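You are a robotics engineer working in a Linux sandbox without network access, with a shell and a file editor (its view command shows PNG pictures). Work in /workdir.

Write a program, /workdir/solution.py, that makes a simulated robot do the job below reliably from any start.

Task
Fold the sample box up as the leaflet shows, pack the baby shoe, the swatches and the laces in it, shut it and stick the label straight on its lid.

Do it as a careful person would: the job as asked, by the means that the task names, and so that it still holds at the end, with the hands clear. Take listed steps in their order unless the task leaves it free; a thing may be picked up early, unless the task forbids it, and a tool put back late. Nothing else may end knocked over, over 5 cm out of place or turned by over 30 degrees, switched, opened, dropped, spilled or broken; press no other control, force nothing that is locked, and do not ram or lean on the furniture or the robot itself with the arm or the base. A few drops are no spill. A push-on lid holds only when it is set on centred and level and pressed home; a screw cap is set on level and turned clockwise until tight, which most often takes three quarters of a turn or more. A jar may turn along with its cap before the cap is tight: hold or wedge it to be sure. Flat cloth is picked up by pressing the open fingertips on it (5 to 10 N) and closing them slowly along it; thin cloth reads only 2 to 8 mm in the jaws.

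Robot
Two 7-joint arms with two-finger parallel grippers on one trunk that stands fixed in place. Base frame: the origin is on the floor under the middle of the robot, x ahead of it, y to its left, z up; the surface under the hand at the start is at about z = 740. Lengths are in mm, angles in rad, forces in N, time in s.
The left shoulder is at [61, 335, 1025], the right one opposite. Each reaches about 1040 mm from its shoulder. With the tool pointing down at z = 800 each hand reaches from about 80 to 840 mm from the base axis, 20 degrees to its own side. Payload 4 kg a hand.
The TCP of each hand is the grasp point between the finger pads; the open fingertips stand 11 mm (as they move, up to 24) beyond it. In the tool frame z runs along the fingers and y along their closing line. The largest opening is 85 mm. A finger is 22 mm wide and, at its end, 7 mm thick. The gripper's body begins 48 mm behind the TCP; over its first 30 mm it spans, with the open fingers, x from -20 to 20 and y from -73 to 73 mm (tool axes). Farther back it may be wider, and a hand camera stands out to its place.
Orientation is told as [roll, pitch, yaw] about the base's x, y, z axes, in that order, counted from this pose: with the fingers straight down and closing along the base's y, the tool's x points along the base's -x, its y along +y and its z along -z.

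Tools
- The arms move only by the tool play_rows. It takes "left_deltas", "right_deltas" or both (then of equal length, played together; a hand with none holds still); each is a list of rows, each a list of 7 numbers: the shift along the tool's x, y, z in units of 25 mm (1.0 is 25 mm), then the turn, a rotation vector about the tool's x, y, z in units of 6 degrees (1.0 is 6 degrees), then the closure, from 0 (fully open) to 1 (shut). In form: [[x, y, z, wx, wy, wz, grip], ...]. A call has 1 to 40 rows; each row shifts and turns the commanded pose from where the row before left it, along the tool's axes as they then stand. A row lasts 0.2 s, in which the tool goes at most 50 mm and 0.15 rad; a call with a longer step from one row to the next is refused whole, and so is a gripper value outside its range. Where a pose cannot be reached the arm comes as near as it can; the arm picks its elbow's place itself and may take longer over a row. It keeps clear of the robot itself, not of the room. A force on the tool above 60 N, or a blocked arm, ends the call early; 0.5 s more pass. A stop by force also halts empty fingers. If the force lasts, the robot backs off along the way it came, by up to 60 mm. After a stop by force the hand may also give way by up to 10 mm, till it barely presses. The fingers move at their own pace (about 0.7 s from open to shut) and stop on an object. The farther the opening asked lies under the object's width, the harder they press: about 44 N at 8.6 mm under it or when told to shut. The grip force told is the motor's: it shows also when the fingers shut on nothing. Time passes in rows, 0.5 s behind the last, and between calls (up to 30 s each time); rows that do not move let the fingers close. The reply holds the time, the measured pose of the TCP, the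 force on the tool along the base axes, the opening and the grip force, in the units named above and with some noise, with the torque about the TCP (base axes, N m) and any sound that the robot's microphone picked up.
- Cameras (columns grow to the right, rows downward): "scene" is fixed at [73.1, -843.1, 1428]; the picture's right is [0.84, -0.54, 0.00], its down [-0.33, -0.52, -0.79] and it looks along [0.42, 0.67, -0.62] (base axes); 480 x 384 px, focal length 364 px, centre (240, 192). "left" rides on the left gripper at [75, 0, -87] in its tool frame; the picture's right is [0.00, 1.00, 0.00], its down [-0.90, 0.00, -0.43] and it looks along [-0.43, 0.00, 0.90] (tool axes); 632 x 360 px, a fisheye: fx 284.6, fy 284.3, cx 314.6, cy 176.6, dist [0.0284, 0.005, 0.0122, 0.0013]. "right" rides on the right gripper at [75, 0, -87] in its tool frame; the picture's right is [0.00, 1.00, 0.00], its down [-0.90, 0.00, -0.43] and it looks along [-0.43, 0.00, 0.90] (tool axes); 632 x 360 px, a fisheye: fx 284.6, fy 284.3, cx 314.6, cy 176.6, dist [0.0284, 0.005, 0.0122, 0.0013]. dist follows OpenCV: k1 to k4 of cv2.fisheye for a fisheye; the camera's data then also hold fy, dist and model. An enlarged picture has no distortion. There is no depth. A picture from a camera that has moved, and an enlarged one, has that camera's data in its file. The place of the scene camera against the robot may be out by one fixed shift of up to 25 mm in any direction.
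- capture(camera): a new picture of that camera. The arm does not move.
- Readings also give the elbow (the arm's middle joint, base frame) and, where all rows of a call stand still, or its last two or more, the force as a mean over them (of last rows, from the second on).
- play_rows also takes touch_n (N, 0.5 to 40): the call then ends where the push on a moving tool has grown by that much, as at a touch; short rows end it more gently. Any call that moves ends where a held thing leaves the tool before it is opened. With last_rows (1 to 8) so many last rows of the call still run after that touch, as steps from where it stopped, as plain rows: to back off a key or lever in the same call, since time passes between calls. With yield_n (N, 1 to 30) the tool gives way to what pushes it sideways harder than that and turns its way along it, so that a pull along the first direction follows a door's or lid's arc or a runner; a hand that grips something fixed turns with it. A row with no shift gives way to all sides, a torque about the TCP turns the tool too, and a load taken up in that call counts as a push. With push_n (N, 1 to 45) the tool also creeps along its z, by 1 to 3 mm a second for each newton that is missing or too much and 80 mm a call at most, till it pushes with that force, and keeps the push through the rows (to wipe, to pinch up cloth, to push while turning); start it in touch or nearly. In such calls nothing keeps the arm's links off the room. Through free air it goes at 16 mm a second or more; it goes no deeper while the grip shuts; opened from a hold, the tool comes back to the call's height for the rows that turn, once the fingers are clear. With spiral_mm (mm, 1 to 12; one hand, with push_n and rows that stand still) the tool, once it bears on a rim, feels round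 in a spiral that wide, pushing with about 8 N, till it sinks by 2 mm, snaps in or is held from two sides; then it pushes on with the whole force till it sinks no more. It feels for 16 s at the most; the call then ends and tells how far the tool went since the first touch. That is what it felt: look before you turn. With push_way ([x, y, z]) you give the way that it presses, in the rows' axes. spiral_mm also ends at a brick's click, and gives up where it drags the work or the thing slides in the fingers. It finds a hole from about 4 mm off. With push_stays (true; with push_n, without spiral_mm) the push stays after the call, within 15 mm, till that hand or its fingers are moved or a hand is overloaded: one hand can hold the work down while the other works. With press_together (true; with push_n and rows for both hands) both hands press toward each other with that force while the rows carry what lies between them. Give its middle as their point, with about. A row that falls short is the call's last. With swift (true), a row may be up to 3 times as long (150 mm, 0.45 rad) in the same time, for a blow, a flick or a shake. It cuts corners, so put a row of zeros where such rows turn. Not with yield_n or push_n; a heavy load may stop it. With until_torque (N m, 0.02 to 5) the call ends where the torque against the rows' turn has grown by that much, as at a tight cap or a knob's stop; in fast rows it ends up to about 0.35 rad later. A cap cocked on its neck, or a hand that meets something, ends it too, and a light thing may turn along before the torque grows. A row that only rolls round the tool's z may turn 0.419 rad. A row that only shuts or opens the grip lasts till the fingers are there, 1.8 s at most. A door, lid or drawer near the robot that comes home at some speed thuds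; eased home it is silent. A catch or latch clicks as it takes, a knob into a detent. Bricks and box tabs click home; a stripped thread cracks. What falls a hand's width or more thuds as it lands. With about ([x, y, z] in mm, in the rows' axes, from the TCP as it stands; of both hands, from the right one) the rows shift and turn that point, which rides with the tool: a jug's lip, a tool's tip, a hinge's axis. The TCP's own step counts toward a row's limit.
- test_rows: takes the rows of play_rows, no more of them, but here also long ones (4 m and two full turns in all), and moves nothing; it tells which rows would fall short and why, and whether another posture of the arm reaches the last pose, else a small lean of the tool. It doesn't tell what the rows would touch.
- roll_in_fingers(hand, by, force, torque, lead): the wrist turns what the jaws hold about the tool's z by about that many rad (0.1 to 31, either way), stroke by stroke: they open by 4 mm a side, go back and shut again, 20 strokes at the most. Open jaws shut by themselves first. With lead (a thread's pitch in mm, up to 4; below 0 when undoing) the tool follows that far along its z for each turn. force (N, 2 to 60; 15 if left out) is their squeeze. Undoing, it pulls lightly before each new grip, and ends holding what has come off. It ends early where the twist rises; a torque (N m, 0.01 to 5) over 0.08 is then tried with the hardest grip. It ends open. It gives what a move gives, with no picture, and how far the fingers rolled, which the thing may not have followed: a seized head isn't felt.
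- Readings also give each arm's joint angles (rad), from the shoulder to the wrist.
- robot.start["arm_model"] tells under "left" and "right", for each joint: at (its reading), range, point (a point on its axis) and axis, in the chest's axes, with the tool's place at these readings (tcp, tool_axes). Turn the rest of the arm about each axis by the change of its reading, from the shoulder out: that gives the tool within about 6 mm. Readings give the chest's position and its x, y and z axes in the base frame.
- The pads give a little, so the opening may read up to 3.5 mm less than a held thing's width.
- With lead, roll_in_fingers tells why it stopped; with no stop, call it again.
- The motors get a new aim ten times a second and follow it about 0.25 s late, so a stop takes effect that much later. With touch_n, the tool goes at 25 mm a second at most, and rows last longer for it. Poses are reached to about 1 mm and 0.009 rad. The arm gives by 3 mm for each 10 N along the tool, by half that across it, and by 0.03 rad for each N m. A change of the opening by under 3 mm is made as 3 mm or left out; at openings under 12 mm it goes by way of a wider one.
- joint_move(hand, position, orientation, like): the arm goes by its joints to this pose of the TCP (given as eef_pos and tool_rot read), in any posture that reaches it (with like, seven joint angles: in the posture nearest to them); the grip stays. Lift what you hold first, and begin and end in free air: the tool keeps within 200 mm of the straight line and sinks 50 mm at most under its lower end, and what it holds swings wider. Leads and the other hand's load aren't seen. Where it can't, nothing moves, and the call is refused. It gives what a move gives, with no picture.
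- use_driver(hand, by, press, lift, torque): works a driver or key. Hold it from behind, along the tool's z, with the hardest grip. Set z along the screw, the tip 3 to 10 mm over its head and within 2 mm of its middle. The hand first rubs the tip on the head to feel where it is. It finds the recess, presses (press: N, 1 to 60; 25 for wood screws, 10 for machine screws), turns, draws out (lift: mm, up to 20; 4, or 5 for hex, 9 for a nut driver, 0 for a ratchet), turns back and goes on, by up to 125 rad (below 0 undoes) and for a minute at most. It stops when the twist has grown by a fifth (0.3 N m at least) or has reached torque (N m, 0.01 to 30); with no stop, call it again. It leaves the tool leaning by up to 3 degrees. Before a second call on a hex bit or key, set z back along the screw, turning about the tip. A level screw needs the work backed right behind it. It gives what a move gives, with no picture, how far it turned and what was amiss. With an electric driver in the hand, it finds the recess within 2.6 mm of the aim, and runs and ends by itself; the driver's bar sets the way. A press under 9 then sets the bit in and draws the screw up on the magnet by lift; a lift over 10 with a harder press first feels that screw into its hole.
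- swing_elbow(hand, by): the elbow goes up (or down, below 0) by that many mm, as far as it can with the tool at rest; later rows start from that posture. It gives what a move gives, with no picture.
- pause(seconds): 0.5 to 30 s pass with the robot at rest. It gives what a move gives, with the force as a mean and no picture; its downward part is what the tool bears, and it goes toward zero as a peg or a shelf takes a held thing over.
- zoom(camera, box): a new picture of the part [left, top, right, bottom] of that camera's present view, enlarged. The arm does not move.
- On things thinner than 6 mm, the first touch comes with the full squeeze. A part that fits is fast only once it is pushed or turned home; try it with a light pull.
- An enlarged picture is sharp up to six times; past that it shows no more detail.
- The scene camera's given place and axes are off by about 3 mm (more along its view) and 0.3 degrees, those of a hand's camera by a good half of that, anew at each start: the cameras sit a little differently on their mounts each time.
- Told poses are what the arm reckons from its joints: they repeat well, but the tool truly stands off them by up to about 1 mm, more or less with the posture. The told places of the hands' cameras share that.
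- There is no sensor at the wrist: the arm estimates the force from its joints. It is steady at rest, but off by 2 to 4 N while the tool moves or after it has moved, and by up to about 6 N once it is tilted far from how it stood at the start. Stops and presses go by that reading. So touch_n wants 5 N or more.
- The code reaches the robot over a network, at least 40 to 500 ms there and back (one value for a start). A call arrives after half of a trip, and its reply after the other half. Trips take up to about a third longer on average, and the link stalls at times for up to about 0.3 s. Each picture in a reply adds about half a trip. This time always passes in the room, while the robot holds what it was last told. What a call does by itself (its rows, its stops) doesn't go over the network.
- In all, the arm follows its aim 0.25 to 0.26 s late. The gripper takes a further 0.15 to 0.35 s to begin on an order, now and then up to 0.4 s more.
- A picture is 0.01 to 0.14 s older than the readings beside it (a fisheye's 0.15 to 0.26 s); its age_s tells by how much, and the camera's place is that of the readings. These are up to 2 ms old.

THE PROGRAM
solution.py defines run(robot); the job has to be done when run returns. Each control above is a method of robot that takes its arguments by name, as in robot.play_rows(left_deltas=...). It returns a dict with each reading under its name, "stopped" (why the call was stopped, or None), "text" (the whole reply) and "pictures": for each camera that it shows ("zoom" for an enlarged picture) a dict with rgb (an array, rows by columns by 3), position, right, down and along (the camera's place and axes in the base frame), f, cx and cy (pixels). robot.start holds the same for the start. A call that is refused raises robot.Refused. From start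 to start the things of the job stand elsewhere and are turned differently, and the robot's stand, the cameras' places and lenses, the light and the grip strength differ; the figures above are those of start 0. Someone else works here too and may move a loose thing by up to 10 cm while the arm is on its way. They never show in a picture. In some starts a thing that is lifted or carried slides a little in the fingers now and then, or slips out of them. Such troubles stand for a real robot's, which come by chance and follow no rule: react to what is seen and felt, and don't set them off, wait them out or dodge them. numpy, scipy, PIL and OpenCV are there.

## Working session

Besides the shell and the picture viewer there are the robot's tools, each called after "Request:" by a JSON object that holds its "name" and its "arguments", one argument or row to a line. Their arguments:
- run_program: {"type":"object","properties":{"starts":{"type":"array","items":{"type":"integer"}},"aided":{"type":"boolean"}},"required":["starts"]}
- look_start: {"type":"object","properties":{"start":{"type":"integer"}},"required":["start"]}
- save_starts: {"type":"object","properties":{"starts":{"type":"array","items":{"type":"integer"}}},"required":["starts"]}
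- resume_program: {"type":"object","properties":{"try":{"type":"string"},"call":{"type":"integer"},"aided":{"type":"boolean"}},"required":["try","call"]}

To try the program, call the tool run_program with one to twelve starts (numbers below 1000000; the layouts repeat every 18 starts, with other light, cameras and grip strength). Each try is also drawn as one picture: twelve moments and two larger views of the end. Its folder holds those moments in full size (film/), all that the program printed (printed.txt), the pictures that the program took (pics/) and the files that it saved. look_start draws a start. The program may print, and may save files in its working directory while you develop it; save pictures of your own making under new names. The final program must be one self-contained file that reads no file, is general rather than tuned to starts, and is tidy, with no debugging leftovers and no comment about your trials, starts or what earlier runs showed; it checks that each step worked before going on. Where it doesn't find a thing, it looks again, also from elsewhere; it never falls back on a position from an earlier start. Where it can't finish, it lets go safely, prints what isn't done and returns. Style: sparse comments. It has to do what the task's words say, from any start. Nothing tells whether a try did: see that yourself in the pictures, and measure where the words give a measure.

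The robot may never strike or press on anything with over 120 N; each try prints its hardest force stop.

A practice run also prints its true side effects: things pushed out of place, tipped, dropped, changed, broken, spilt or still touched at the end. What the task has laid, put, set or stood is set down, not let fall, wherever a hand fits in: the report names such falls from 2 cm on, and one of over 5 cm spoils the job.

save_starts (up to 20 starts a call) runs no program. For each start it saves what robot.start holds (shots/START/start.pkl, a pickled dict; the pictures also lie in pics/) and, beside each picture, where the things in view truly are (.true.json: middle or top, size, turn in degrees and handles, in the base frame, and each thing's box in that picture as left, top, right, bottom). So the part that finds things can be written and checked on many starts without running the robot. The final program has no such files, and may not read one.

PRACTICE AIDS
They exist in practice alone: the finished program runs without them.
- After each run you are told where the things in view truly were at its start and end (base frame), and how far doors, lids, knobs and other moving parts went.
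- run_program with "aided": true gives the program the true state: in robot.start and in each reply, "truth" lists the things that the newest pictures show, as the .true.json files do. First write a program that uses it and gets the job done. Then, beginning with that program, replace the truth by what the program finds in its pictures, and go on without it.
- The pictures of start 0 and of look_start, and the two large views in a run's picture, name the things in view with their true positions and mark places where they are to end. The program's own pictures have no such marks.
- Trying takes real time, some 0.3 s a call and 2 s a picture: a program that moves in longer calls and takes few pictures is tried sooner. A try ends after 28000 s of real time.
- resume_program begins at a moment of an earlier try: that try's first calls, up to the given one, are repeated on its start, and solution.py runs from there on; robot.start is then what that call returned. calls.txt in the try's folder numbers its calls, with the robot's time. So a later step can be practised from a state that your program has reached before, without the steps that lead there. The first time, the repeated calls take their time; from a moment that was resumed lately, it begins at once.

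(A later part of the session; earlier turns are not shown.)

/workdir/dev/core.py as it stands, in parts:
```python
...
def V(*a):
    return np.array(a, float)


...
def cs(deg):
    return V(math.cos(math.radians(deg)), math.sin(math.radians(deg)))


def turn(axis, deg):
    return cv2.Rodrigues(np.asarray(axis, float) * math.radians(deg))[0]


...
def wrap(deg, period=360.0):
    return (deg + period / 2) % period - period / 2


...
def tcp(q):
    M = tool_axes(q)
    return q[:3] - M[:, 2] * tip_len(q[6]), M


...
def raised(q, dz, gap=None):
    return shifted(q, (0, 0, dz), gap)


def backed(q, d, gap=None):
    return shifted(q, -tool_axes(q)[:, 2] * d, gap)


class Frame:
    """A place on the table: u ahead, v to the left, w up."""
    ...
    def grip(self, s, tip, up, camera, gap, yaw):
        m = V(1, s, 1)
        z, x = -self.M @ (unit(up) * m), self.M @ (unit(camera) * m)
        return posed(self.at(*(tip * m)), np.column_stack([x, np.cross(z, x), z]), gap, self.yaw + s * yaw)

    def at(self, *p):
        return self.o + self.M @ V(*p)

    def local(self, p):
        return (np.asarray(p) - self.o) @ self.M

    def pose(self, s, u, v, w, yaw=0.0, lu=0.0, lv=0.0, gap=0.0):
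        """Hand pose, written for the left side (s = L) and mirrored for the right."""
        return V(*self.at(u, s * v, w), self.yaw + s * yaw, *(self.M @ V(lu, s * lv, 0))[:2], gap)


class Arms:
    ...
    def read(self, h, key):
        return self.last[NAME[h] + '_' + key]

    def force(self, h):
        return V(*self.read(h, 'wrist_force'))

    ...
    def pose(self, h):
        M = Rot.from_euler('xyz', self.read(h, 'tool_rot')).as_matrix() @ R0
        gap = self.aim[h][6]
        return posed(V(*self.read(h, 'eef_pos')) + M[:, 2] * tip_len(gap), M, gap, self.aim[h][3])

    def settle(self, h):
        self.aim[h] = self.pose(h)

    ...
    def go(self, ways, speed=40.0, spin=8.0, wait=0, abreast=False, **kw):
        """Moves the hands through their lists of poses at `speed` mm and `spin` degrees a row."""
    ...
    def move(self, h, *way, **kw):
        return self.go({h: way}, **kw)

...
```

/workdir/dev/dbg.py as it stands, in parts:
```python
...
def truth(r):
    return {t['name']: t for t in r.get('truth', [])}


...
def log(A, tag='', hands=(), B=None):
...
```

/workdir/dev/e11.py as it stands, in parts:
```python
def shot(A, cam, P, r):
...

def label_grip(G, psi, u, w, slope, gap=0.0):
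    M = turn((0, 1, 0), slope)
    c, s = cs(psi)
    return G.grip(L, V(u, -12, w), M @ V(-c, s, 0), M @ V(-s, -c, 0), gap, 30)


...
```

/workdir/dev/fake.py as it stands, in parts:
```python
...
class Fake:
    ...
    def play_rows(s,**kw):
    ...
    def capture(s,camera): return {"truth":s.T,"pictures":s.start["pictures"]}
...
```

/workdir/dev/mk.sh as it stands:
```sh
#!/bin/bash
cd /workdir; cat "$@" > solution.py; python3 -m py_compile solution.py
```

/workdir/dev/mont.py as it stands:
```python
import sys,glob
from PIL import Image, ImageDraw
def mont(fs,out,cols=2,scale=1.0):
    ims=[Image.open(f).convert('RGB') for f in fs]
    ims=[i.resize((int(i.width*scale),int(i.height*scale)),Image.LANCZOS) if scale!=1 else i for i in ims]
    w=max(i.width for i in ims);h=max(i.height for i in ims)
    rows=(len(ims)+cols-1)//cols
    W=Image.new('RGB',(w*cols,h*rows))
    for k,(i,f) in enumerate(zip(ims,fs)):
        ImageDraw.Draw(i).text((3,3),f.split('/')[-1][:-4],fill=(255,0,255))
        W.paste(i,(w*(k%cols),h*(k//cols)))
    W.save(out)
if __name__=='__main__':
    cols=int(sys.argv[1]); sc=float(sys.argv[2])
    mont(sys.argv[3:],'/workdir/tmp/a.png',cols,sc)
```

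```bash
cd /workdir; cut -c1-200 runs/029_start12/printed.txt | grep -v "^   " | head -16; python3 dev/mont.py 4 0.55 $(ls runs/029_start12/pics/*zoom.png | awk 'NR%2==0' | head -12)
```

```text
at t6 l[-39.8 -12.0 74.4] d[-0 -0 0] f[-3 -6 -0] w18 r[-59.9 -200.4 140.1] d[-0 0 -0] f[1 -0 1] w85 box532,60,741,9/0
pinched t8 l[-39.9 -12.0 75.2] d[-0 0 -1] f[-4 -5 2]
pull 3 [623.0, 323.0, 815.0] [660.0, 321.0, 777.0] t10 l[-39.9 -12.0 75.3] d[-3 -0 -0] f[6 -8 1]
pull 6 [623.0, 323.0, 815.0] [660.0, 321.0, 778.0] t11 l[-40.3 -12.0 75.3] d[-6 -0 -0] f[13 -8 2]
pull 9 [620.0, 323.0, 816.0] [658.0, 321.0, 780.0] t12 l[-43.3 -11.8 75.2] d[-6 -0 -0] f[13 -10 2]
 t12 l[-43.3 -11.8 75.2] d[-6 -0 -0] f[13 -10 2] r[-59.7 -200.4 139.9] d[-0 0 0] f[1 -0 1] w85
pull 12 [617.0, 324.0, 816.0] [656.0, 321.0, 781.0] t14 l[-46.3 -11.6 75.0] d[-6 -0 -0] f[12 -9 2]
pull 16 [612.0, 324.0, 816.0] [654.0, 321.0, 784.0] t15 l[-50.7 -11.5 74.5] d[-5 -1 1] f[11 -8 1]
pull 20 [608.0, 325.0, 815.0] [645.0, 322.0, 777.0] t17 l[-54.8 -10.9 75.6] d[-5 -1 -1] f[9 -7 1]
 t17 l[-54.8 -10.9 75.6] d[-5 -1 -1] f[9 -7 1] r[-59.7 -200.4 139.9] d[-0 0 0] f[1 -1 1] w85
pull 26 [603.0, 325.0, 815.0] [640.0, 322.0, 777.0] t19 l[-60.3 -10.2 75.1] d[-6 -2 -0] f[10 -6 0]
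peel 20 17 t22 l[-38.9 -10.6 83.3] d[-0 -1 -3] f[-3 -2 4] r[-39.9 -201.0 140.1] d[-0 0 -0] f[1 -0 1] w85
peel 45 17 t25 l[-33.9 -10.8 92.1] d[-1 -1 -5] f[-1 -3 10] r[-40.0 -201.0 140.2] d[0 0 -0] f[0 -0 0] w85
peel 70 17 t27 l[-24.3 -11.1 95.6] d[-5 -1 -5] f[5 -4 8] r[-39.7 -201.1 140.1] d[-0 0 -0] f[0 -0 1] w85
peel 90 17 t30 l[-16.7 -11.4 94.4] d[-6 -1 -2] f[9 -2 2] r[-39.4 -201.0 139.7] d[-1 0 0] f[0 -0 0] w85
peel 100 22 t32 l[-15.0 -11.1 95.1] d[-4 -1 2] f[7 -2 -3] r[-39.3 -200.8 139.9] d[-1 0 0] f[2 -0 0] w85
```

View /workdir/tmp/a.png

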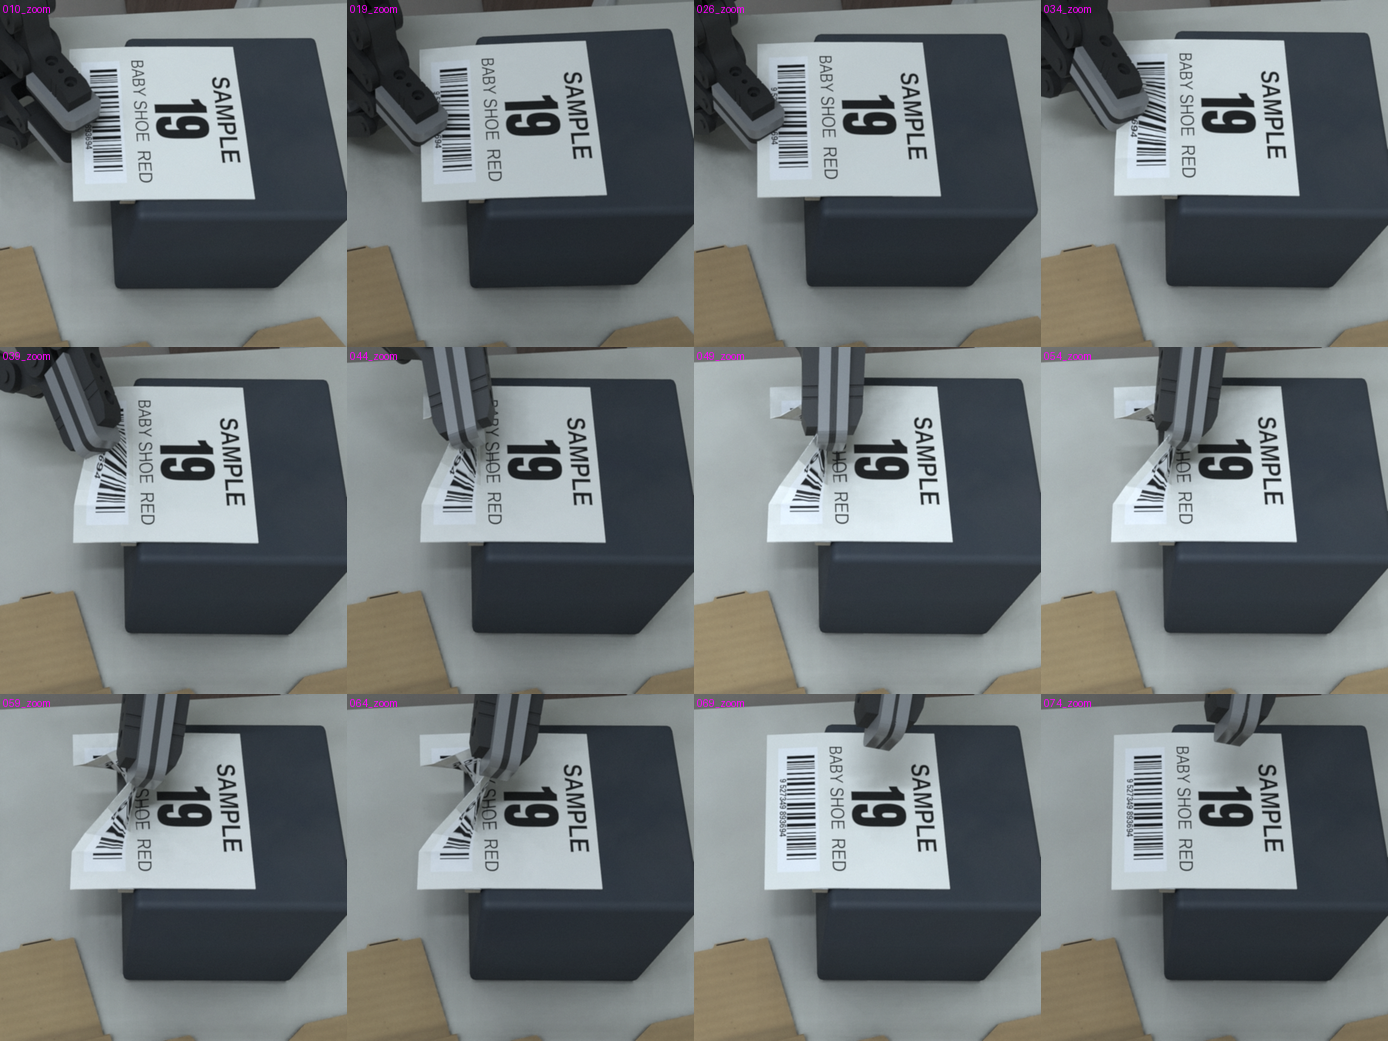

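```bash
cd /workdir; python3 - <<'EOF'
s=open('dev/e11.py').read()
a=s.index("def label_grip")
s=s[:a]+'''def label_grip(G, psi, u, v, w, slope=0.0, gap=0.0):
    M = turn((0, 1, 0), slope)
    c, s = cs(psi)
    return G.grip(L, V(u, v, w), M @ V(-c, s, 0), M @ V(-s, -c, 0), gap, 30)


def run(robot):
    A = Arms(robot)
    T = {}
    for cam in ('left', 'right', 'scene'):
        T.update(truth(robot.capture(camera=cam)))
    G = Frame(*T['label']['centre'][:2], wrap(T['label']['yaw'] + 90))
    kind = {623: 'A', 607: 'B', 586: 'C', 643: 'D'}[int(T['label']['centre'][0])]

    def step(tag, q, pic=False, h=L, **kw):
        A.move(h, q, **{'speed': 3, 'wait': 2, **kw})
        T = truth(A.last)
        loc = lambda n: np.round(G.local(T[n]['centre'])).astype(int).tolist() if n in T else '?'
        log(A, '%s %s %s' % (tag, loc('label'), loc('label feeder')), [h], G)
        if pic:
            shot(A, 'right', G.at(0, 0, 75), 90)

    psi, u0, v0 = {'A': (55, -40, -12), 'B': (90, -40, 20), 'C': (20, -32, 0), 'D': (55, -40, -12)}[kind]
    P = lambda du=0, dv=0, dw=0, slope=0, gap=0: label_grip(G, psi, u0 + du, v0 + dv, 75.2 + dw, slope, gap)
    first = backed(P(gap=18), 50)
    A.go({L: [raised(first, 150), first], R: [G.pose(R, -60, 200, 140, 90, 0, 40, 85)]})
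    step('at', P(gap=18), True, speed=15)
    step('pinch', P(), True, wait=12)
    if kind == 'A':
        A.move(R, G.pose(R, -70, 90, 70, 90, -15, 55), G.pose(R, -45, 45, 45, 90, -15, 55), speed=20)
        step('back', G.pose(R, -29, 45, 45, 90, -15, 55), True, R)
        for d in (4, 8, 12, 16, 20, 24, 30):
            step('pull %d' % d, P(-d), d in (16, 30))
        step('home', P())
    if kind == 'B':
        for q in ((0, 0, 3), (0, 0, 6), (0, 0, 0), (0, 4, 0), (0, 8, 0), (0, 0, 0), (0, -6, 0), (-6, 0, 0), (0, 0, 0), (2, 0, 8, 30), (8, 0, 15, 60), (17, 0, 17, 90), (17, 0, 22, 90), (17, 0, 27, 90)):
            step(str(q), P(*q), q[2] > 14)
    if kind == 'C':
        for q in ((0, 0, 2), (0, 0, 4), (0, 0, 6), (-3, 0, 6), (-6, 0, 6), (0, 0, 0), (0, 0, -4), (0, 0, -8), (-4, 0, -8), (0, 0, -14), (0, 0, 0), (0, 6, 0), (0, -6, 0), (4, 0, 0), (0, 0, 0)):
            step(str(q), P(*q), q[2] in (6, -14))
    if kind == 'D':
        p, M = tcp(A.aim[L])
        d = (G.M @ V(-14, 0, 3)) @ M / 25
        A.last = robot.play_rows(left_deltas=[[*map(float, d * 2.5), 0, 0, 0, 1], [0] * 6 + [1]], swift=True)
        A.settle(L)
        step('yank', A.aim[L], True)
EOF_MARK
'''.replace('EOF_MARK\n','')
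open('dev/e12.py','w').write(s)
EOF
dev/mk.sh dev/core.py dev/cam.py dev/dbg.py dev/ops.py dev/e12.py; cd dev;  NEAR=10 python3 fake.py 12 1 15 16| cut -c1-1500
```

```text
=== start 12
[!! left SHORT 0 lim[2, 7] q[-85 125 -92  94  39  52 173]][!! left SHORT 1 lim[2, 7] q[-80 125 -91  96  40  45 172]]at [0, 0, 75] [37, 1, 37];[!! left SHORT 1 lim[2, 7] q[-80 125 -91  96  40  45 172]]pinch [0, 0, 75] [37, 1, 37];back [0, 0, 75] [37, 1, 37];[!! left SHORT 1 lim[2, 7] q[-80 125 -91  96  40  45 172]]pull 4 [0, 0, 75] [37, 1, 37];[!! left SHORT 1 lim[2, 7] q[-81 125 -90  97  40  45 172]]pull 8 [0, 0, 75] [37, 1, 37];[!! left SHORT 1 lim[2, 7] q[-82 125 -90  98  40  45 172]]pull 12 [0, 0, 75] [37, 1, 37];[!! left SHORT 1 lim[2, 7] q[-82 125 -90  98  40  45 172]]pull 16 [0, 0, 75] [37, 1, 37];[!! left SHORT 1 lim[2, 7] q[-83 125 -89  99  40  45 172]]pull 20 [0, 0, 75] [37, 1, 37];[!! left SHORT 1 lim[2, 7] q[-84 125 -89  99  40  45 172]]pull 24 [0, 0, 75] [37, 1, 37];[!! left SHORT 1 lim[2, 7] q[-85 125 -88 100  40  45 172]]pull 30 [0, 0, 75] [37, 1, 37];[!! left SHORT 1 lim[2, 7] q[-80 125 -91  96  40  45 172]]home [0, 0, 75] [37, 1, 37];t 27.700000000000003
=== start 1
[!! left SHORT 20 lim[6, 7] q[ -43  120 -141   35   58  117  175]][!! left SHORT 11 lim[2, 6, 7] q[ -45  124 -135   48   53  108  175]]at [0, 0, 75] [37, 0, 37];[!! left SHORT 4 lim[2, 7] q[ -45  124 -135   48   52  108  175]]pinch [0, 0, 75] [37, 0, 37];[!! left SHORT 4 lim[2, 7] q[ -45  123 -134   48   52  108  175]](0, 0, 3) [0, 0, 75] [37, 0, 37];[!! left SHORT 3 lim[2, 7] q[ -46  123 -133   48   51  107  175]](0, 0, 6) [0, 0, 75] [37, 0, 37];[!! left SHORT 5 lim[2, 7] q[ -45  124 -134   48   52  108  175]](0, 0, 0) [0, 0, 75] [37, 0, 37];[!! left SHORT 5 lim[2, 7] q[ -45  124 -136   47   53  109  175]](0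, 4, 0) [0, 0, 75] [37, 0, 37];[!! left SHORT 5 lim[2, 7] q[ -44  123 -137   46   54  110  175]](0, 8, 0) [0, 0, 75] [37, 0, 37];[!! left SHORT 4 lim[2, 7] q[ -45  124 -135   48   53  108  175]](0, 0, 0) [0, 0, 75] [37, 0, 37];[!! left SHORT 3 lim[2, 7] q[ -45  124 -133   49   52  107  175]](0, -6, 0) [0, 0, 75] [37, 0, 37];[!! left SHORT 4 lim[2, 7] q[ -46  124 -132   49   51  107  175]](-6, 0, 0) [0, 0, 75] [37, 0, 37];[!! left SHORT 5 lim[2, 7] q[ -45  124 -134   48   52  108  175]](0, 0, 0) [0, 0, 75] [37, 0, 37];(2, 0, 8, 30) [0, 0, 75] [37, 0, 37];(8, 0, 15, 60) [0, 0, 75] [37, 0, 37];(17, 0, 17, 90) [0, 0, 75] [37, 0, 37];(17, 0, 22, 90) [0, 0, 75] [37, 0, 37];(17, 0, 27, 90) [0, 0, 75] [37, 0, 37];t 31.299999999999997
=== start 15
[!! left SHORT 1290 lim[2, 4, 5, 6, 7] q[-105  125  -48  140 -140   30   16]][!! left SHORT 0 lim[2] q[ -70  106  -38  136 -121   67  -19]]at [0, 0, 75] [37, 0, 37];pinch [0, 0, 75] [37, 0, 37];(0, 0, 2) [0, 0, 75] [37, 0, 37];(0, 0, 4) [0, 0, 75] [37, 0, 37];(0, 0, 6) [0, 0, 75] [37, 0, 37];(-3, 0, 6) [0, 0, 75] [37, 0, 37];(-6, 0, 6) [0, 0, 75] [37, 0, 37];(0, 0, 0) [0, 0, 75] [37, 0, 37];(0, 0, -4) [0, 0, 75] [37, 0, 37];(0, 0, -8) [0, 0, 75] [37, 0, 37];(-4, 0, -8) [0, 0, 75] [37, 0, 37];(0, 0, -14) [0, 0, 75] [37, 0, 37];(0, 0, 0) [0, 0, 75] [37, 0, 37];(0, 6, 0) [0, 0, 75] [37, 0, 37];(0, -6, 0) [0, 0, 75] [37, 0, 37];(4, 0, 0) [0, 0, 75] [37, 0, 37];(0, 0, 0) [0, 0, 75] [37, 0, 37];t 32.8
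=== start 16
[!! left SHORT 0 lim[2, 7] q[-79 125 -94  91  39  52 173]][!! left SHORT 1 lim[2, 7] q[-73 125 -94  92  40  46 172]]at [0, 0, 75] [36, 0, 37];[!! left SHORT 1 lim[2, 7] q[-73 125 -94  92  40  46 172]]pinch [0, 0, 75] [36, 0, 37];[!! left SHORT 0 lim[2] q[-79 125 -91  98  41  45 171]][!! left SHORT 0 lim[2] q[-79 125 -91  98  41  45 171]]yank [0, 0, 75] [36, 0, 37];t 11.500000000000002/workdir/solution.py:175: UserWarning: Gimbal lock detected. Setting third angle to zero since it is not possible to uniquely determine all angles.
  self.last = self.robot.play_rows(**{NAME[h] + '_deltas': [x[0] for x in r[i:i + 40]] for h, r in rows.items()}, **kw)
```

```bash
cd /workdir; sed -i "s/586: 'C'/738: 'C'/; s/'B': (90, -40, 20)/'B': (55, -40, 38)/; s/'C': (20, -32, 0)/'C': (10, -31, 0)/" dev/e12.py; sed -i "s/A.go({L: \[raised(first, 150), first\], R: \[G.pose(R, -60, 200, 140, 90, 0, 40, 85)\]})/A.go({L: [raised(first, 150), first], R: [G.pose(R, -60 if kind != 'C' else -120, 200, 140, 90, 0 if kind != 'C' else -15, 40, 85)]})/" dev/e12.py; dev/mk.sh dev/core.py dev/cam.py dev/dbg.py dev/ops.py dev/e12.py; cd dev;  NEAR=10 python3 fake.py 6 2>&1| cut -c1-300
```

```text
=== start 6
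at [0, 0, 75] ?;pinch [0, 0, 75] ?;(0, 0, 2) [0, 0, 75] ?;(0, 0, 4) [0, 0, 75] ?;(0, 0, 6) [0, 0, 75] ?;(-3, 0, 6) [0, 0, 75] ?;(-6, 0, 6) [0, 0, 75] ?;(0, 0, 0) [0, 0, 75] ?;(0, 0, -4) [0, 0, 75] ?;(0, 0, -8) [0, 0, 75] ?;(-4, 0, -8) [0, 0, 75] ?;(0, 0, -14) [0, 0, 75] ?;(0, 0, 0) [0, 0, 75] ?;(0, 
```

Request:
{"name": "run_program", "arguments": {
  "starts": [12,1,6,16],
  "aided": true
}}

```text
start 12: the program ran to its end; ended at 29 s after 26 calls; force stops 0; side effects: size label is still touched; picture: runs/030_start12/film.png
truly, at the start (base frame, mm): sample box middle [532.0, 60.0, 741.0], turned -81.0 degrees; baby shoe middle [625.0, -255.0, 762.0], turned -11.0 degrees; sample box inside top [536.0, 60.0, 743.0], turned -81.0 degrees; swatches middle [333.0, -173.0, 748.0], turned 163.0 degrees; laces middle [340.0, 398.0, 749.0], turned -23.0 degrees; label middle [623.0, 323.0, 815.0], turned -94.0 degrees; label feeder middle [660.0, 321.0, 777.0], turned -94.0 degrees; sample box left inner wall middle [500.0, 259.0, 741.0], turned to 0.0 degrees (shut 90.0, open 0.0); sample box left wall top middle [506.0, 222.0, 741.0], turned to 0.0 degrees (shut 90.0, open 0.0); sample box left outer wall middle [512.0, 186.0, 741.0], turned to 0.0 degrees (shut 90.0, open 0.0); sample box right wall top middle [559.0, -103.0, 741.0], turned to 0.0 degrees (shut 90.0, open 0.0); sample box left back ear middle [609.0, 192.0, 741.0], turned to 0.0 degrees (shut 90.0, open 0.0); sample box right inner wall middle [565.0, -139.0, 741.0], turned to 0.0 degrees (shut 90.0, open 0.0); sample box right outer wall middle [553.0, -66.0, 741.0], turned to 0.0 degrees (shut 90.0, open 0.0); sample box right front ear middle [456.0, -73.0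, 741.0], turned to -0.0 degrees (shut 90.0, open 0.0); sample box right back ear middle [647.0, -42.0, 741.0], turned to 0.0 degrees (shut 90.0, open 0.0)
truly, at the end (base frame, mm): sample box middle [532.0, 60.0, 741.0], turned -81.0 degrees; baby shoe middle [625.0, -255.0, 762.0], turned -11.0 degrees; sample box inside top [536.0, 60.0, 743.0], turned -81.0 degrees; swatches middle [333.0, -173.0, 748.0], turned 163.0 degrees; laces middle [340.0, 398.0, 749.0], turned -23.0 degrees; label middle [620.0, 324.0, 815.0], turned -93.0 degrees; sample box left back ear middle [609.0, 192.0, 741.0], turned to 0.0 degrees (shut 90.0, open 0.0); label feeder middle [657.0, 322.0, 777.0], turned -93.0 degrees; sample box left inner wall middle [500.0, 259.0, 741.0], turned to 0.0 degrees (shut 90.0, open 0.0); sample box left wall top middle [506.0, 222.0, 741.0], turned to 0.0 degrees (shut 90.0, open 0.0); sample box left outer wall middle [512.0, 186.0, 741.0], turned to 0.0 degrees (shut 90.0, open 0.0); sample box left lid wing middle [708.0, 197.0, 741.0], turned to 0.0 degrees (shut 90.0, open 0.0); sample box back wall middle [629.0, 75.0, 741.0], turned to -0.0 degrees (shut 90.0, open 0.0); sample box left front ear middle [418.0, 162.0, 741.0], turned to -0.0 degrees (shut 90.0, open 0.0); sample box lid middle [724.0, 91.0, 741.0], turned to -0.0 degrees (shut 90.0, open 0.0); sample box front wall middle [436.0, 44.0, 741.0], turned to 0.0 degrees (shut 90.0, open 0.0)
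truly, parts that move: sample box left inner wall turns from 90 (shut) to 0 (open) degrees: 0 at the start, 0 to 0 on the way, 0 at the end; sample box left wall top turns from 90 (shut) to 0 (open) degrees: 0 at the start, 0 to 0 on the way, 0 at the end; sample box left outer wall turns from 90 (shut) to 0 (open) degrees: 0 at the start, 0 to 0 on the way, 0 at the end; sample box right wall top turns from 90 (shut) to 0 (open) degrees: 0 at the start, 0 to 0 on the way, 0 at the end; sample box left back ear turns from 90 (shut) to 0 (open) degrees: 0 at the start, 0 to 0 on the way, 0 at the end; sample box right inner wall turns from 90 (shut) to 0 (open) degrees: 0 at the start, 0 to 0 on the way, 0 at the end; sample box right outer wall turns from 90 (shut) to 0 (open) degrees: 0 at the start, 0 to 0 on the way, 0 at the end; sample box right front ear turns from 90 (shut) to 0 (open) degrees: -0 at the start, -0 to -0 on the way, -0 at the end
at [0, 0, 75] [37, 1, 37] t6 l[-40.4 -12.0 75.0] d[0 -0 0] f[-2 -6 -0] w18 box532,60,741,9/0
pinch [0, 0, 75] [37, 1, 37] t10 l[-40.3 -12.2 75.2] d[0 0 -0] f[-3 -5 1]
back [0, 0, 75] [37, 1, 37] t15 r[-28.9 -45.2 44.8] d[-0 0 0] f[1 1 1]
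pull 4 [0, 0, 75] [37, 1, 37] t17 l[-40.3 -12.3 75.3] d[-4 0 -0] f[6 -8 1]
pull 8 [-2, 0, 75] [36, 1, 39] t18 l[-42.3 -12.3 75.2] d[-6 0 -0] f[14 -9 1]
pull 12 [-6, 1, 75] [31, 1, 37] t20 l[-46.4 -11.1 75.2] d[-6 -1 -0] f[11 -8 1]
pull 16 [-8, 1, 75] [29, 2, 37] t21 l[-48.7 -11.0 75.2] d[-7 -1 -0] f[14 -9 1]
pull 20 [-11, 1, 75] [27, 2, 40] t23 l[-51.7 -11.0 75.2] d[-8 -1 -0] f[17 -9 1]
pull 24 [-15, 1, 76] [25, 2, 41] t24 l[-54.7 -11.0 74.9] d[-9 -1 0] f[18 -10 1]
pull 30 [-20, 2, 76] [22, 3, 45] t26 l[-60.6 -10.9 74.3] d[-9 -1 1] f[19 -10 -0]
home [-3, 1, 75] [34, 1, 37] t29 l[-43.1 -11.2 75.2] d[3 -1 -0] f[-13 -6 -0]

start 1: the program ran to its end; ended at 34 s after 32 calls; force stops 0; side effects: size label is still touched; picture: runs/030_start1/film.png
truly, at the start (base frame, mm): sample box middle [467.0, 71.0, 741.0], turned -92.0 degrees; baby shoe middle [435.0, -240.0, 762.0], turned 10.0 degrees; sample box inside top [471.0, 71.0, 743.0], turned -92.0 degrees; swatches middle [554.0, -245.0, 748.0], turned -8.0 degrees; laces middle [346.0, 261.0, 749.0], turned 169.0 degrees; label middle [607.0, 314.0, 815.0], turned -95.0 degrees; sample box right inner wall middle [459.0, -131.0, 741.0], turned to 0.0 degrees (shut 90.0, open 0.0); sample box right wall top middle [461.0, -94.0, 741.0], turned to 0.0 degrees (shut 90.0, open 0.0); sample box right outer wall middle [462.0, -57.0, 741.0], turned to 0.0 degrees (shut 90.0, open 0.0); sample box right back ear middle [559.0, -51.0, 741.0], turned to 0.0 degrees (shut 90.0, open 0.0); sample box left inner wall middle [474.0, 272.0, 741.0], turned to 0.0 degrees (shut 90.0, open 0.0); sample box left wall top middle [473.0, 235.0, 741.0], turned to 0.0 degrees (shut 90.0, open 0.0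); sample box left outer wall middle [472.0, 198.0, 741.0], turned to 0.0 degrees (shut 90.0, open 0.0); sample box right lid wing middle [658.0, -44.0, 741.0], turned to 0.0 degrees (shut 90.0, open 0.0); sample box right front ear middle [366.0, -44.0, 741.0], turned to -0.0 degrees (shut 90.0, open 0.0); label feeder middle [644.0, 311.0, 777.0], turned -95.0 degrees
truly, at the end (base frame, mm): sample box middle [467.0, 71.0, 741.0], turned -92.0 degrees; baby shoe middle [435.0, -240.0, 762.0], turned 10.0 degrees; sample box inside top [471.0, 71.0, 743.0], turned -92.0 degrees; swatches middle [554.0, -245.0, 748.0], turned -8.0 degrees; laces middle [346.0, 261.0, 749.0], turned 169.0 degrees; label middle [600.0, 312.0, 832.0], turned -95.0 degrees; label feeder middle [643.0, 311.0, 777.0], turned -94.0 degrees; sample box back wall middle [565.0, 67.0, 741.0], turned to -0.0 degrees (shut 90.0, open 0.0); sample box left back ear middle [568.0, 186.0, 741.0], turned to 0.0 degrees (shut 90.0, open 0.0); sample box left outer wall middle [472.0, 198.0, 741.0], turned to 0.0 degrees (shut 90.0, open 0.0); sample box left inner wall middle [474.0, 272.0, 741.0], turned to 0.0 degrees (shut 90.0, open 0.0); sample box left wall top middle [473.0, 235.0, 741.0], turned to 0.0 degrees (shut 90.0, open 0.0); sample box lid middle [661.0, 64.0, 741.0], turned to -0.0 degrees (shut 90.0, open 0.0); sample box left lid wing middle [666.0, 171.0, 741.0], turned to 0.0 degrees (shut 90.0, open 0.0); sample box front wall middle [369.0, 74.0, 741.0], turned to 0.0 degrees (shut 90.0, open 0.0); sample box right back ear middle [559.0, -51.0, 741.0], turned to 0.0 degrees (shut 90.0, open 0.0)
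truly, parts that move: sample box right inner wall turns from 90 (shut) to 0 (open) degrees: 0 at the start, 0 to 0 on the way, 0 at the end; sample box right wall top turns from 90 (shut) to 0 (open) degrees: 0 at the start, 0 to 0 on the way, 0 at the end; sample box right outer wall turns from 90 (shut) to 0 (open) degrees: 0 at the start, 0 to 0 on the way, 0 at the end; sample box right back ear turns from 90 (shut) to 0 (open) degrees: 0 at the start, 0 to 0 on the way, 0 at the end; sample box left inner wall turns from 90 (shut) to 0 (open) degrees: 0 at the start, 0 to 0 on the way, 0 at the end; sample box left wall top turns from 90 (shut) to 0 (open) degrees: 0 at the start, 0 to 0 on the way, 0 at the end; sample box left outer wall turns from 90 (shut) to 0 (open) degrees: 0 at the start, 0 to 0 on the way, 0 at the end; sample box right lid wing turns from 90 (shut) to 0 (open) degrees: 0 at the start, 0 to 0 on the way, 0 at the end
at [0, 0, 75] [37, 0, 37] t6 l[-39.9 37.8 75.0] d[-0 0 0] f[-0 1 -0] w18 box467,71,741,-2/0
pinch [0, 0, 75] [37, 0, 37] t10 l[-39.7 37.6 75.5] d[-0 0 -0] f[-1 1 1]
(0, 0, 3) [0, 0, 77] [37, 0, 37] t12 l[-39.5 37.5 78.6] d[-0 1 -0] f[0 -2 -0]
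(0, 0, 6) [0, 0, 78] [37, 0, 37] t13 l[-39.7 37.2 80.7] d[-0 1 0] f[-0 -1 -2]
(0, 0, 0) [0, 0, 75] [37, 0, 37] t14 l[-39.7 37.4 75.2] d[-0 1 -0] f[-0 -1 1]
(0, 4, 0) [0, 0, 75] [37, 0, 37] t16 l[-39.7 37.4 75.2] d[-0 5 -0] f[1 -5 1]
(0, 8, 0) [0, 0, 75] [37, 0, 37] t17 l[-39.7 37.6 75.3] d[-0 8 -0] f[2 -10 2]
(0, 0, 0) [0, 0, 75] [37, 0, 37] t19 l[-39.8 37.5 75.3] d[-0 0 -0] f[-1 -1 0]
(0, -6, 0) [0, 0, 75] [37, 0, 37] t20 l[-39.8 37.3 75.3] d[-0 -5 -0] f[-2 5 0]
(-6, 0, 0) [-1, 0, 75] [36, 0, 37] t22 l[-40.3 37.4 75.2] d[-6 1 -0] f[13 -3 1]
(0, 0, 0) [-1, 0, 75] [36, 0, 37] t23 l[-40.2 37.5 75.3] d[0 1 -0] f[-4 -0 0]
(2, 0, 8, 30) [-1, 0, 83] [36, 0, 37] t25 l[-37.3 37.6 86.4] d[-1 0 -3] f[-2 -0 4]
(8, 0, 15, 60) [-1, 0, 88] [36, 0, 37] t28 l[-29.4 37.8 95.3] d[-3 0 -5] f[1 1 7]
(17, 0, 17, 90) [-1, -1, 91] [36, 0, 37] t30 l[-17.7 38.1 96.4] d[-5 -0 -4] f[7 -0 3]
(17, 0, 22, 90) [-1, -1, 91] [36, 0, 37] t32 l[-18.1 37.6 98.0] d[-5 0 -1] f[6 0 -1]
(17, 0, 27, 90) [-7, -3, 91] [36, 0, 37] t34 l[-22.3 36.5 100.7] d[-1 1 1] f[1 -2 -5]

start 6: the program ran to its end; ended at 34 s after 33 calls; force stops 0; side effects: size label is still touched; picture: runs/030_start6/film.png
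truly, at the start (base frame, mm): sample box middle [490.0, -49.0, 741.0], turned -69.0 degrees; baby shoe middle [459.0, -343.0, 762.0], turned 76.0 degrees; sample box inside top [493.0, -48.0, 743.0], turned -69.0 degrees; swatches middle [716.0, -307.0, 748.0], turned 154.0 degrees; laces middle [569.0, 400.0, 749.0], turned 6.0 degrees; label middle [738.0, 260.0, 815.0], turned -95.0 degrees; sample box right front ear middle [443.0, -195.0, 741.0], turned to -0.0 degrees (shut 90.0, open 0.0); sample box right wall top middle [550.0, -203.0, 741.0], turned to 0.0 degrees (shut 90.0, open 0.0); sample box right inner wall middle [563.0, -237.0, 741.0], turned to 0.0 degrees (shut 90.0, open 0.0); sample box right outer wall middle [536.0, -168.0, 741.0], turned to 0.0 degrees (shut 90.0, open 0.0); sample box left inner wall middle [416.0, 138.0, 741.0], turned to 0.0 degrees (shut 90.0, open 0.0); sample box right back ear middle [623.0, -125.0, 741.0], turned to 0.0 degrees (shut 90.0, open 0.0); sample box front wall middle [399.0, -85.0, 741.0], turned to 0.0 degrees (shut 90.0, open 0.0); sample box left wall top middle [430.0, 104.0, 741.0], turned to 0.0 degrees (shut 90.0, open 0.0); sample box left back ear middle [537.0, 96.0, 741.0], turned to 0.0 degrees (shut 90.0, open 0.0); sample box left outer wall middle [443.0, 69.0, 741.0], turned to 0.0 degrees (shut 90.0, open 0.0)
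truly, at the end (base frame, mm): sample box middle [490.0, -49.0, 741.0], turned -69.0 degrees; baby shoe middle [459.0, -343.0, 762.0], turned 76.0 degrees; sample box inside top [493.0, -48.0, 743.0], turned -69.0 degrees; swatches middle [716.0, -307.0, 748.0], turned 154.0 degrees; laces middle [569.0, 400.0, 749.0], turned 6.0 degrees; label middle [735.0, 260.0, 815.0], turned -94.0 degrees; label feeder middle [772.0, 257.0, 777.0], turned -94.0 degrees; sample box left lid wing middle [633.0, 122.0, 741.0], turned to 0.0 degrees (shut 90.0, open 0.0); sample box left back ear middle [537.0, 96.0, 741.0], turned to 0.0 degrees (shut 90.0, open 0.0); sample box back wall middle [581.0, -14.0, 741.0], turned to -0.0 degrees (shut 90.0, open 0.0); sample box lid middle [671.0, 21.0, 741.0], turned to -0.0 degrees (shut 90.0, open 0.0); sample box left outer wall middle [443.0, 69.0, 741.0], turned to 0.0 degrees (shut 90.0, open 0.0); sample box tuck flap middle [757.0, 55.0, 741.0], turned to -0.0 degrees (shut 90.0, open 0.0); sample box left wall top middle [430.0, 104.0, 741.0], turned to 0.0 degrees (shut 90.0, open 0.0); sample box right lid wing middle [711.0, -79.0, 741.0], turned to 0.0 degrees (shut 90.0, open 0.0); sample box right back ear middle [623.0, -125.0, 741.0], turned to 0.0 degrees (shut 90.0, open 0.0)
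truly, parts that move: sample box right front ear turns from 90 (shut) to 0 (open) degrees: -0 at the start, -0 to -0 on the way, -0 at the end; sample box right wall top turns from 90 (shut) to 0 (open) degrees: 0 at the start, 0 to 0 on the way, 0 at the end; sample box right inner wall turns from 90 (shut) to 0 (open) degrees: 0 at the start, 0 to 0 on the way, 0 at the end; sample box right outer wall turns from 90 (shut) to 0 (open) degrees: 0 at the start, 0 to 0 on the way, 0 at the end; sample box left inner wall turns from 90 (shut) to 0 (open) degrees: 0 at the start, 0 to 0 on the way, 0 at the end; sample box right back ear turns from 90 (shut) to 0 (open) degrees: 0 at the start, 0 to 0 on the way, 0 at the end; sample box front wall turns from 90 (shut) to 0 (open) degrees: 0 at the start, 0 to 0 on the way, 0 at the end; sample box left wall top turns from 90 (shut) to 0 (open) degrees: 0 at the start, 0 to 0 on the way, 0 at the end
at [0, 0, 75] [37, 0, 37] t7 l[-30.7 0.1 75.5] d[-0 -0 -0] f[-1 -3 -2] w18 box490,-49,741,21/0
pinch [0, 0, 75] [37, 0, 37] t11 l[-30.5 -0.1 75.8] d[-0 0 -1] f[-1 -1 -1]
(0, 0, 2) [0, 0, 75] [37, 0, 37] t12 l[-30.7 -0.1 75.8] d[-0 0 1] f[1 -2 -4]
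(0, 0, 4) [0, 0, 76] [37, 0, 37] t14 l[-30.7 -0.2 76.6] d[-0 0 3] f[0 -2 -10]
(0, 0, 6) [0, 0, 77] [37, 0, 38] t15 l[-30.3 0.1 78.1] d[-1 -0 3] f[1 -1 -14] w1
(-3, 0, 6) [-1, 0, 77] [36, 0, 37] t16 l[-31.3 -0.1 78.6] d[-3 0 3] f[6 -2 -15] w2
(-6, 0, 6) [-4, 0, 77] [33, 0, 37] t18 l[-34.3 -0.2 78.5] d[-3 0 3] f[6 -1 -15] w2
(0, 0, 0) [-3, 0, 76] [34, 0, 38] t20 l[-34.0 -0.4 76.8] d[3 0 -2] f[-10 0 -6]
(0, 0, -4) [-3, 0, 75] [33, 0, 37] t21 l[-34.4 -0.4 75.7] d[3 0 -5] f[-12 1 -1]
(0, 0, -8) [-3, 0, 75] [33, 0, 37] t22 l[-34.4 -0.6 75.2] d[3 1 -8] f[-12 0 3]
(-4, 0, -8) [-3, 0, 75] [33, 0, 37] t24 l[-34.3 -0.6 75.2] d[-1 1 -8] f[-3 -1 2]
(0, 0, -14) [-3, 0, 75] [33, 0, 37] t25 l[-34.2 -0.6 74.8] d[3 1 -14] f[-14 1 10]
(0, 0, 0) [-3, 0, 75] [34, 0, 38] t28 l[-33.9 -1.0 76.5] d[3 1 -1] f[-10 -1 -5]
(0, 6, 0) [-3, 1, 75] [34, 1, 37] t29 l[-33.8 0.0 76.3] d[3 6 -1] f[-8 -7 -6]
(0, -6, 0) [-3, 0, 75] [34, 0, 37] t31 l[-33.5 -1.2 76.0] d[2 -5 -1] f[-10 4 -7]
(4, 0, 0) [-1, 0, 77] [35, 0, 39] t32 l[-31.2 -1.3 78.6] d[4 1 -3] f[-13 -3 -3]
(0, 0, 0) [-3, 0, 75] [34, 0, 37] t34 l[-33.2 -1.5 76.2] d[2 2 -1] f[-8 -4 -6]

start 16: the program ran to its end; ended at 19 s after 14 calls; force stops 0; side effects: size label is still touched; picture: runs/030_start16/film.png
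truly, at the start (base frame, mm): sample box middle [439.0, 88.0, 741.0], turned -99.0 degrees; baby shoe middle [424.0, -257.0, 762.0], turned 57.0 degrees; sample box inside top [443.0, 87.0, 743.0], turned -99.0 degrees; swatches middle [594.0, -205.0, 748.0], turned -57.0 degrees; laces middle [503.0, 417.0, 749.0], turned -94.0 degrees; label middle [643.0, 293.0, 815.0], turned -97.0 degrees; sample box left inner wall middle [472.0, 287.0, 741.0], turned to 0.0 degrees (shut 90.0, open 0.0); label feeder middle [679.0, 289.0, 777.0], turned -97.0 degrees; sample box left wall top middle [466.0, 251.0, 741.0], turned to 0.0 degrees (shut 90.0, open 0.0); sample box right back ear middle [515.0, -45.0, 741.0], turned to 0.0 degrees (shut 90.0, open 0.0); sample box left outer wall middle [460.0, 214.0, 741.0], turned to 0.0 degrees (shut 90.0, open 0.0); sample box left back ear middle [554.0, 189.0, 741.0], turned to 0.0 degrees (shut 90.0, open 0.0); sample box right inner wall middle [406.0, -111.0, 741.0], turned to 0.0 degrees (shut 90.0, open 0.0); sample box right lid wing middle [614.0, -50.0, 741.0], turned to 0.0 degrees (shut 90.0, open 0.0); sample box right wall top middle [412.0, -75.0, 741.0], turned to 0.0 degrees (shut 90.0, open 0.0); sample box right outer wall middle [418.0, -38.0, 741.0], turned to 0.0 degrees (shut 90.0, open 0.0)
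truly, at the end (base frame, mm): sample box middle [439.0, 88.0, 741.0], turned -99.0 degrees; baby shoe middle [424.0, -257.0, 762.0], turned 57.0 degrees; sample box inside top [443.0, 87.0, 743.0], turned -99.0 degrees; swatches middle [594.0, -205.0, 748.0], turned -57.0 degrees; laces middle [503.0, 417.0, 749.0], turned -94.0 degrees; label middle [611.0, 297.0, 815.0], turned -98.0 degrees; label feeder middle [647.0, 292.0, 777.0], turned -98.0 degrees; sample box left inner wall middle [472.0, 287.0, 741.0], turned to 0.0 degrees (shut 90.0, open 0.0); sample box left wall top middle [466.0, 251.0, 741.0], turned to 0.0 degrees (shut 90.0, open 0.0); sample box left back ear middle [554.0, 189.0, 741.0], turned to 0.0 degrees (shut 90.0, open 0.0); sample box back wall middle [536.0, 72.0, 741.0], turned to -0.0 degrees (shut 90.0, open 0.0); sample box left outer wall middle [460.0, 214.0, 741.0], turned to 0.0 degrees (shut 90.0, open 0.0); sample box lid middle [631.0, 56.0, 741.0], turned to -0.0 degrees (shut 90.0, open 0.0); sample box left lid wing middle [649.0, 162.0, 741.0], turned to 0.0 degrees (shut 90.0, open 0.0); sample box right back ear middle [515.0, -45.0, 741.0], turned to 0.0 degrees (shut 90.0, open 0.0); sample box right lid wing middle [614.0, -50.0, 741.0], turned to 0.0 degrees (shut 90.0, open 0.0)
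truly, parts that move: sample box left inner wall turns from 90 (shut) to 0 (open) degrees: 0 at the start, 0 to 0 on the way, 0 at the end; sample box left wall top turns from 90 (shut) to 0 (open) degrees: 0 at the start, 0 to 0 on the way, 0 at the end; sample box right back ear turns from 90 (shut) to 0 (open) degrees: 0 at the start, 0 to 0 on the way, 0 at the end; sample box left outer wall turns from 90 (shut) to 0 (open) degrees: 0 at the start, 0 to 0 on the way, 0 at the end; sample box left back ear turns from 90 (shut) to 0 (open) degrees: 0 at the start, 0 to 0 on the way, 0 at the end; sample box right inner wall turns from 90 (shut) to 0 (open) degrees: 0 at the start, 0 to 0 on the way, 0 at the end; sample box right lid wing turns from 90 (shut) to 0 (open) degrees: 0 at the start, 0 to 0 on the way, 0 at the end; sample box right wall top turns from 90 (shut) to 0 (open) degrees: 0 at the start, 0 to 0 on the way, 0 at the end
at [0, 0, 75] [36, 0, 37] t8 l[-40.4 -12.2 75.0] d[0 0 0] f[1 2 1] w18 box439,88,741,-9/0
pinch [0, 0, 75] [36, 0, 37] t13 l[-40.2 -12.4 76.2] d[0 0 -1] f[-0 1 0]
yank [-32, 0, 75] [4, -1, 37] t18 l[-72.9 -11.1 77.4] d[0 -0 0] f[6 2 -8]
```

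```bash
cd /workdir; python3 dev/mont.py 3 0.8 $(ls runs/030_start1/pics/*zoom.png | tail -5) runs/030_start1/film/11*.png
```

```text
(no output)
```

View /workdir/tmp/a.png

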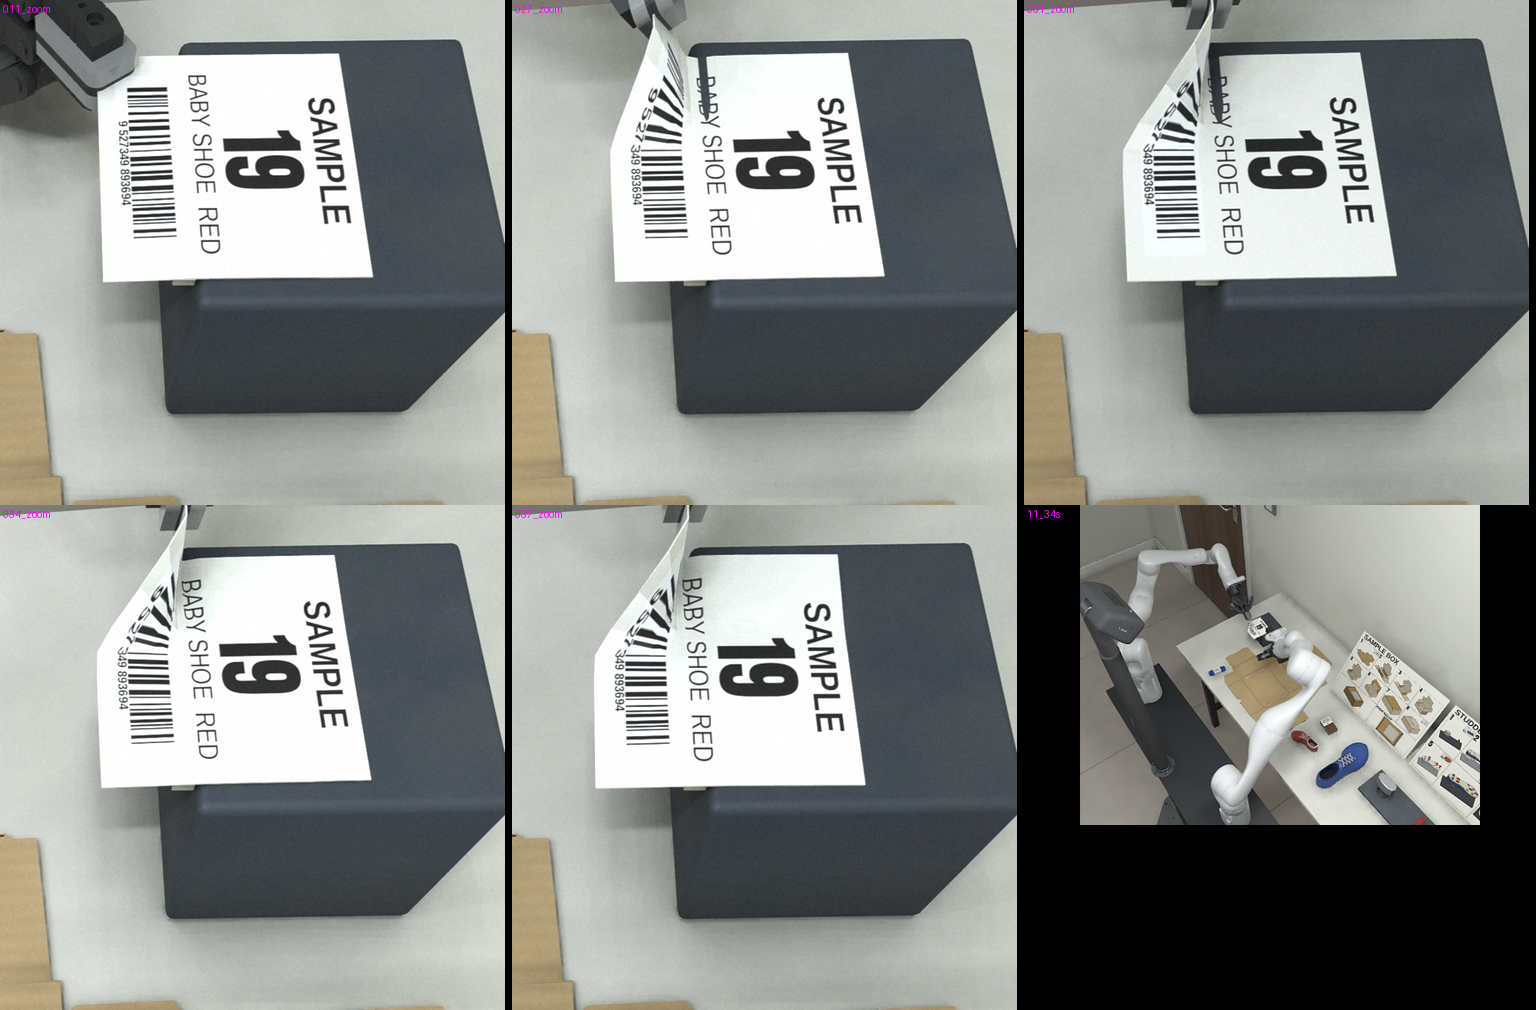

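```bash
cd /workdir; tail -3 runs/030_start1/calls.txt; python3 - <<'EOF'
s=open('dev/e12.py').read()
a=s.index("def run(robot)")
s=s[:a]+'''def run(robot):
    A = Arms(robot)
    B = Frame(467, 71, -2)
    G = Frame(607, 314, -5)

    def step(tag, q, pic=None, h=L, **kw):
        A.move(h, q, **{'speed': 5, 'wait': 2, **kw})
        t = truth(A.last).get('label')
        log(A, '%s %s' % (tag, t and (np.round(G.local(t['centre'])).astype(int).tolist(), t['yaw'], t['tilt'], t['foot_top_z'])), [h], G)
        if pic is not None:
            shot(A, 'right', G.at(*pic), 90)

    P = lambda du=0, dv=0, dw=0, slope=0, gap=0: label_grip(G, 55, -40 + du, 38 + dv, 75.2 + dw, slope, gap)
    for q in ((17, 0, 35, 90), (15, 0, 50, 80), (10, 0, 60, 40), (10, 0, 60, 0)):
        step(str(q), P(*q), (0, 0, 75 + q[2] / 2))
    if A.force(L)[2] < -8:
        return
    G = Frame(*B.at(194, 0, 0)[:2], B.yaw)
    A.go({R: [G.pose(R, -60, 230, 200, 90, 0, 40, 85), G.pose(R, -40, 190, 60, 90, -10, 55, 85)]})
    P = lambda u, w, slope=0, gap=0: label_grip(G, 55, u, 38, w, slope, gap)
    step('over', P(-30, 150, 35), speed=25)
    for q in ((-25, 90, 35), (-25, 70, 35), (-27, 55, 35), (-31, 40, 35), (-35, 25, 35)):
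        step(str(q), P(*q), (0, 0, 25))
    step('open', P(-35, 25, 35, 12), (0, 0, 20))
    step('back', backed(A.aim[L], 15), (0, 0, 20))
    step('away', backed(A.aim[L], 50), (0, 0, 20))
'''
open('dev/e13.py','w').write(s)
EOF
dev/mk.sh dev/core.py dev/cam.py dev/dbg.py dev/ops.py dev/e13.py
```

```text
30 33.6 s play_rows
31 33.7 s capture
32 33.9 s zoom
```

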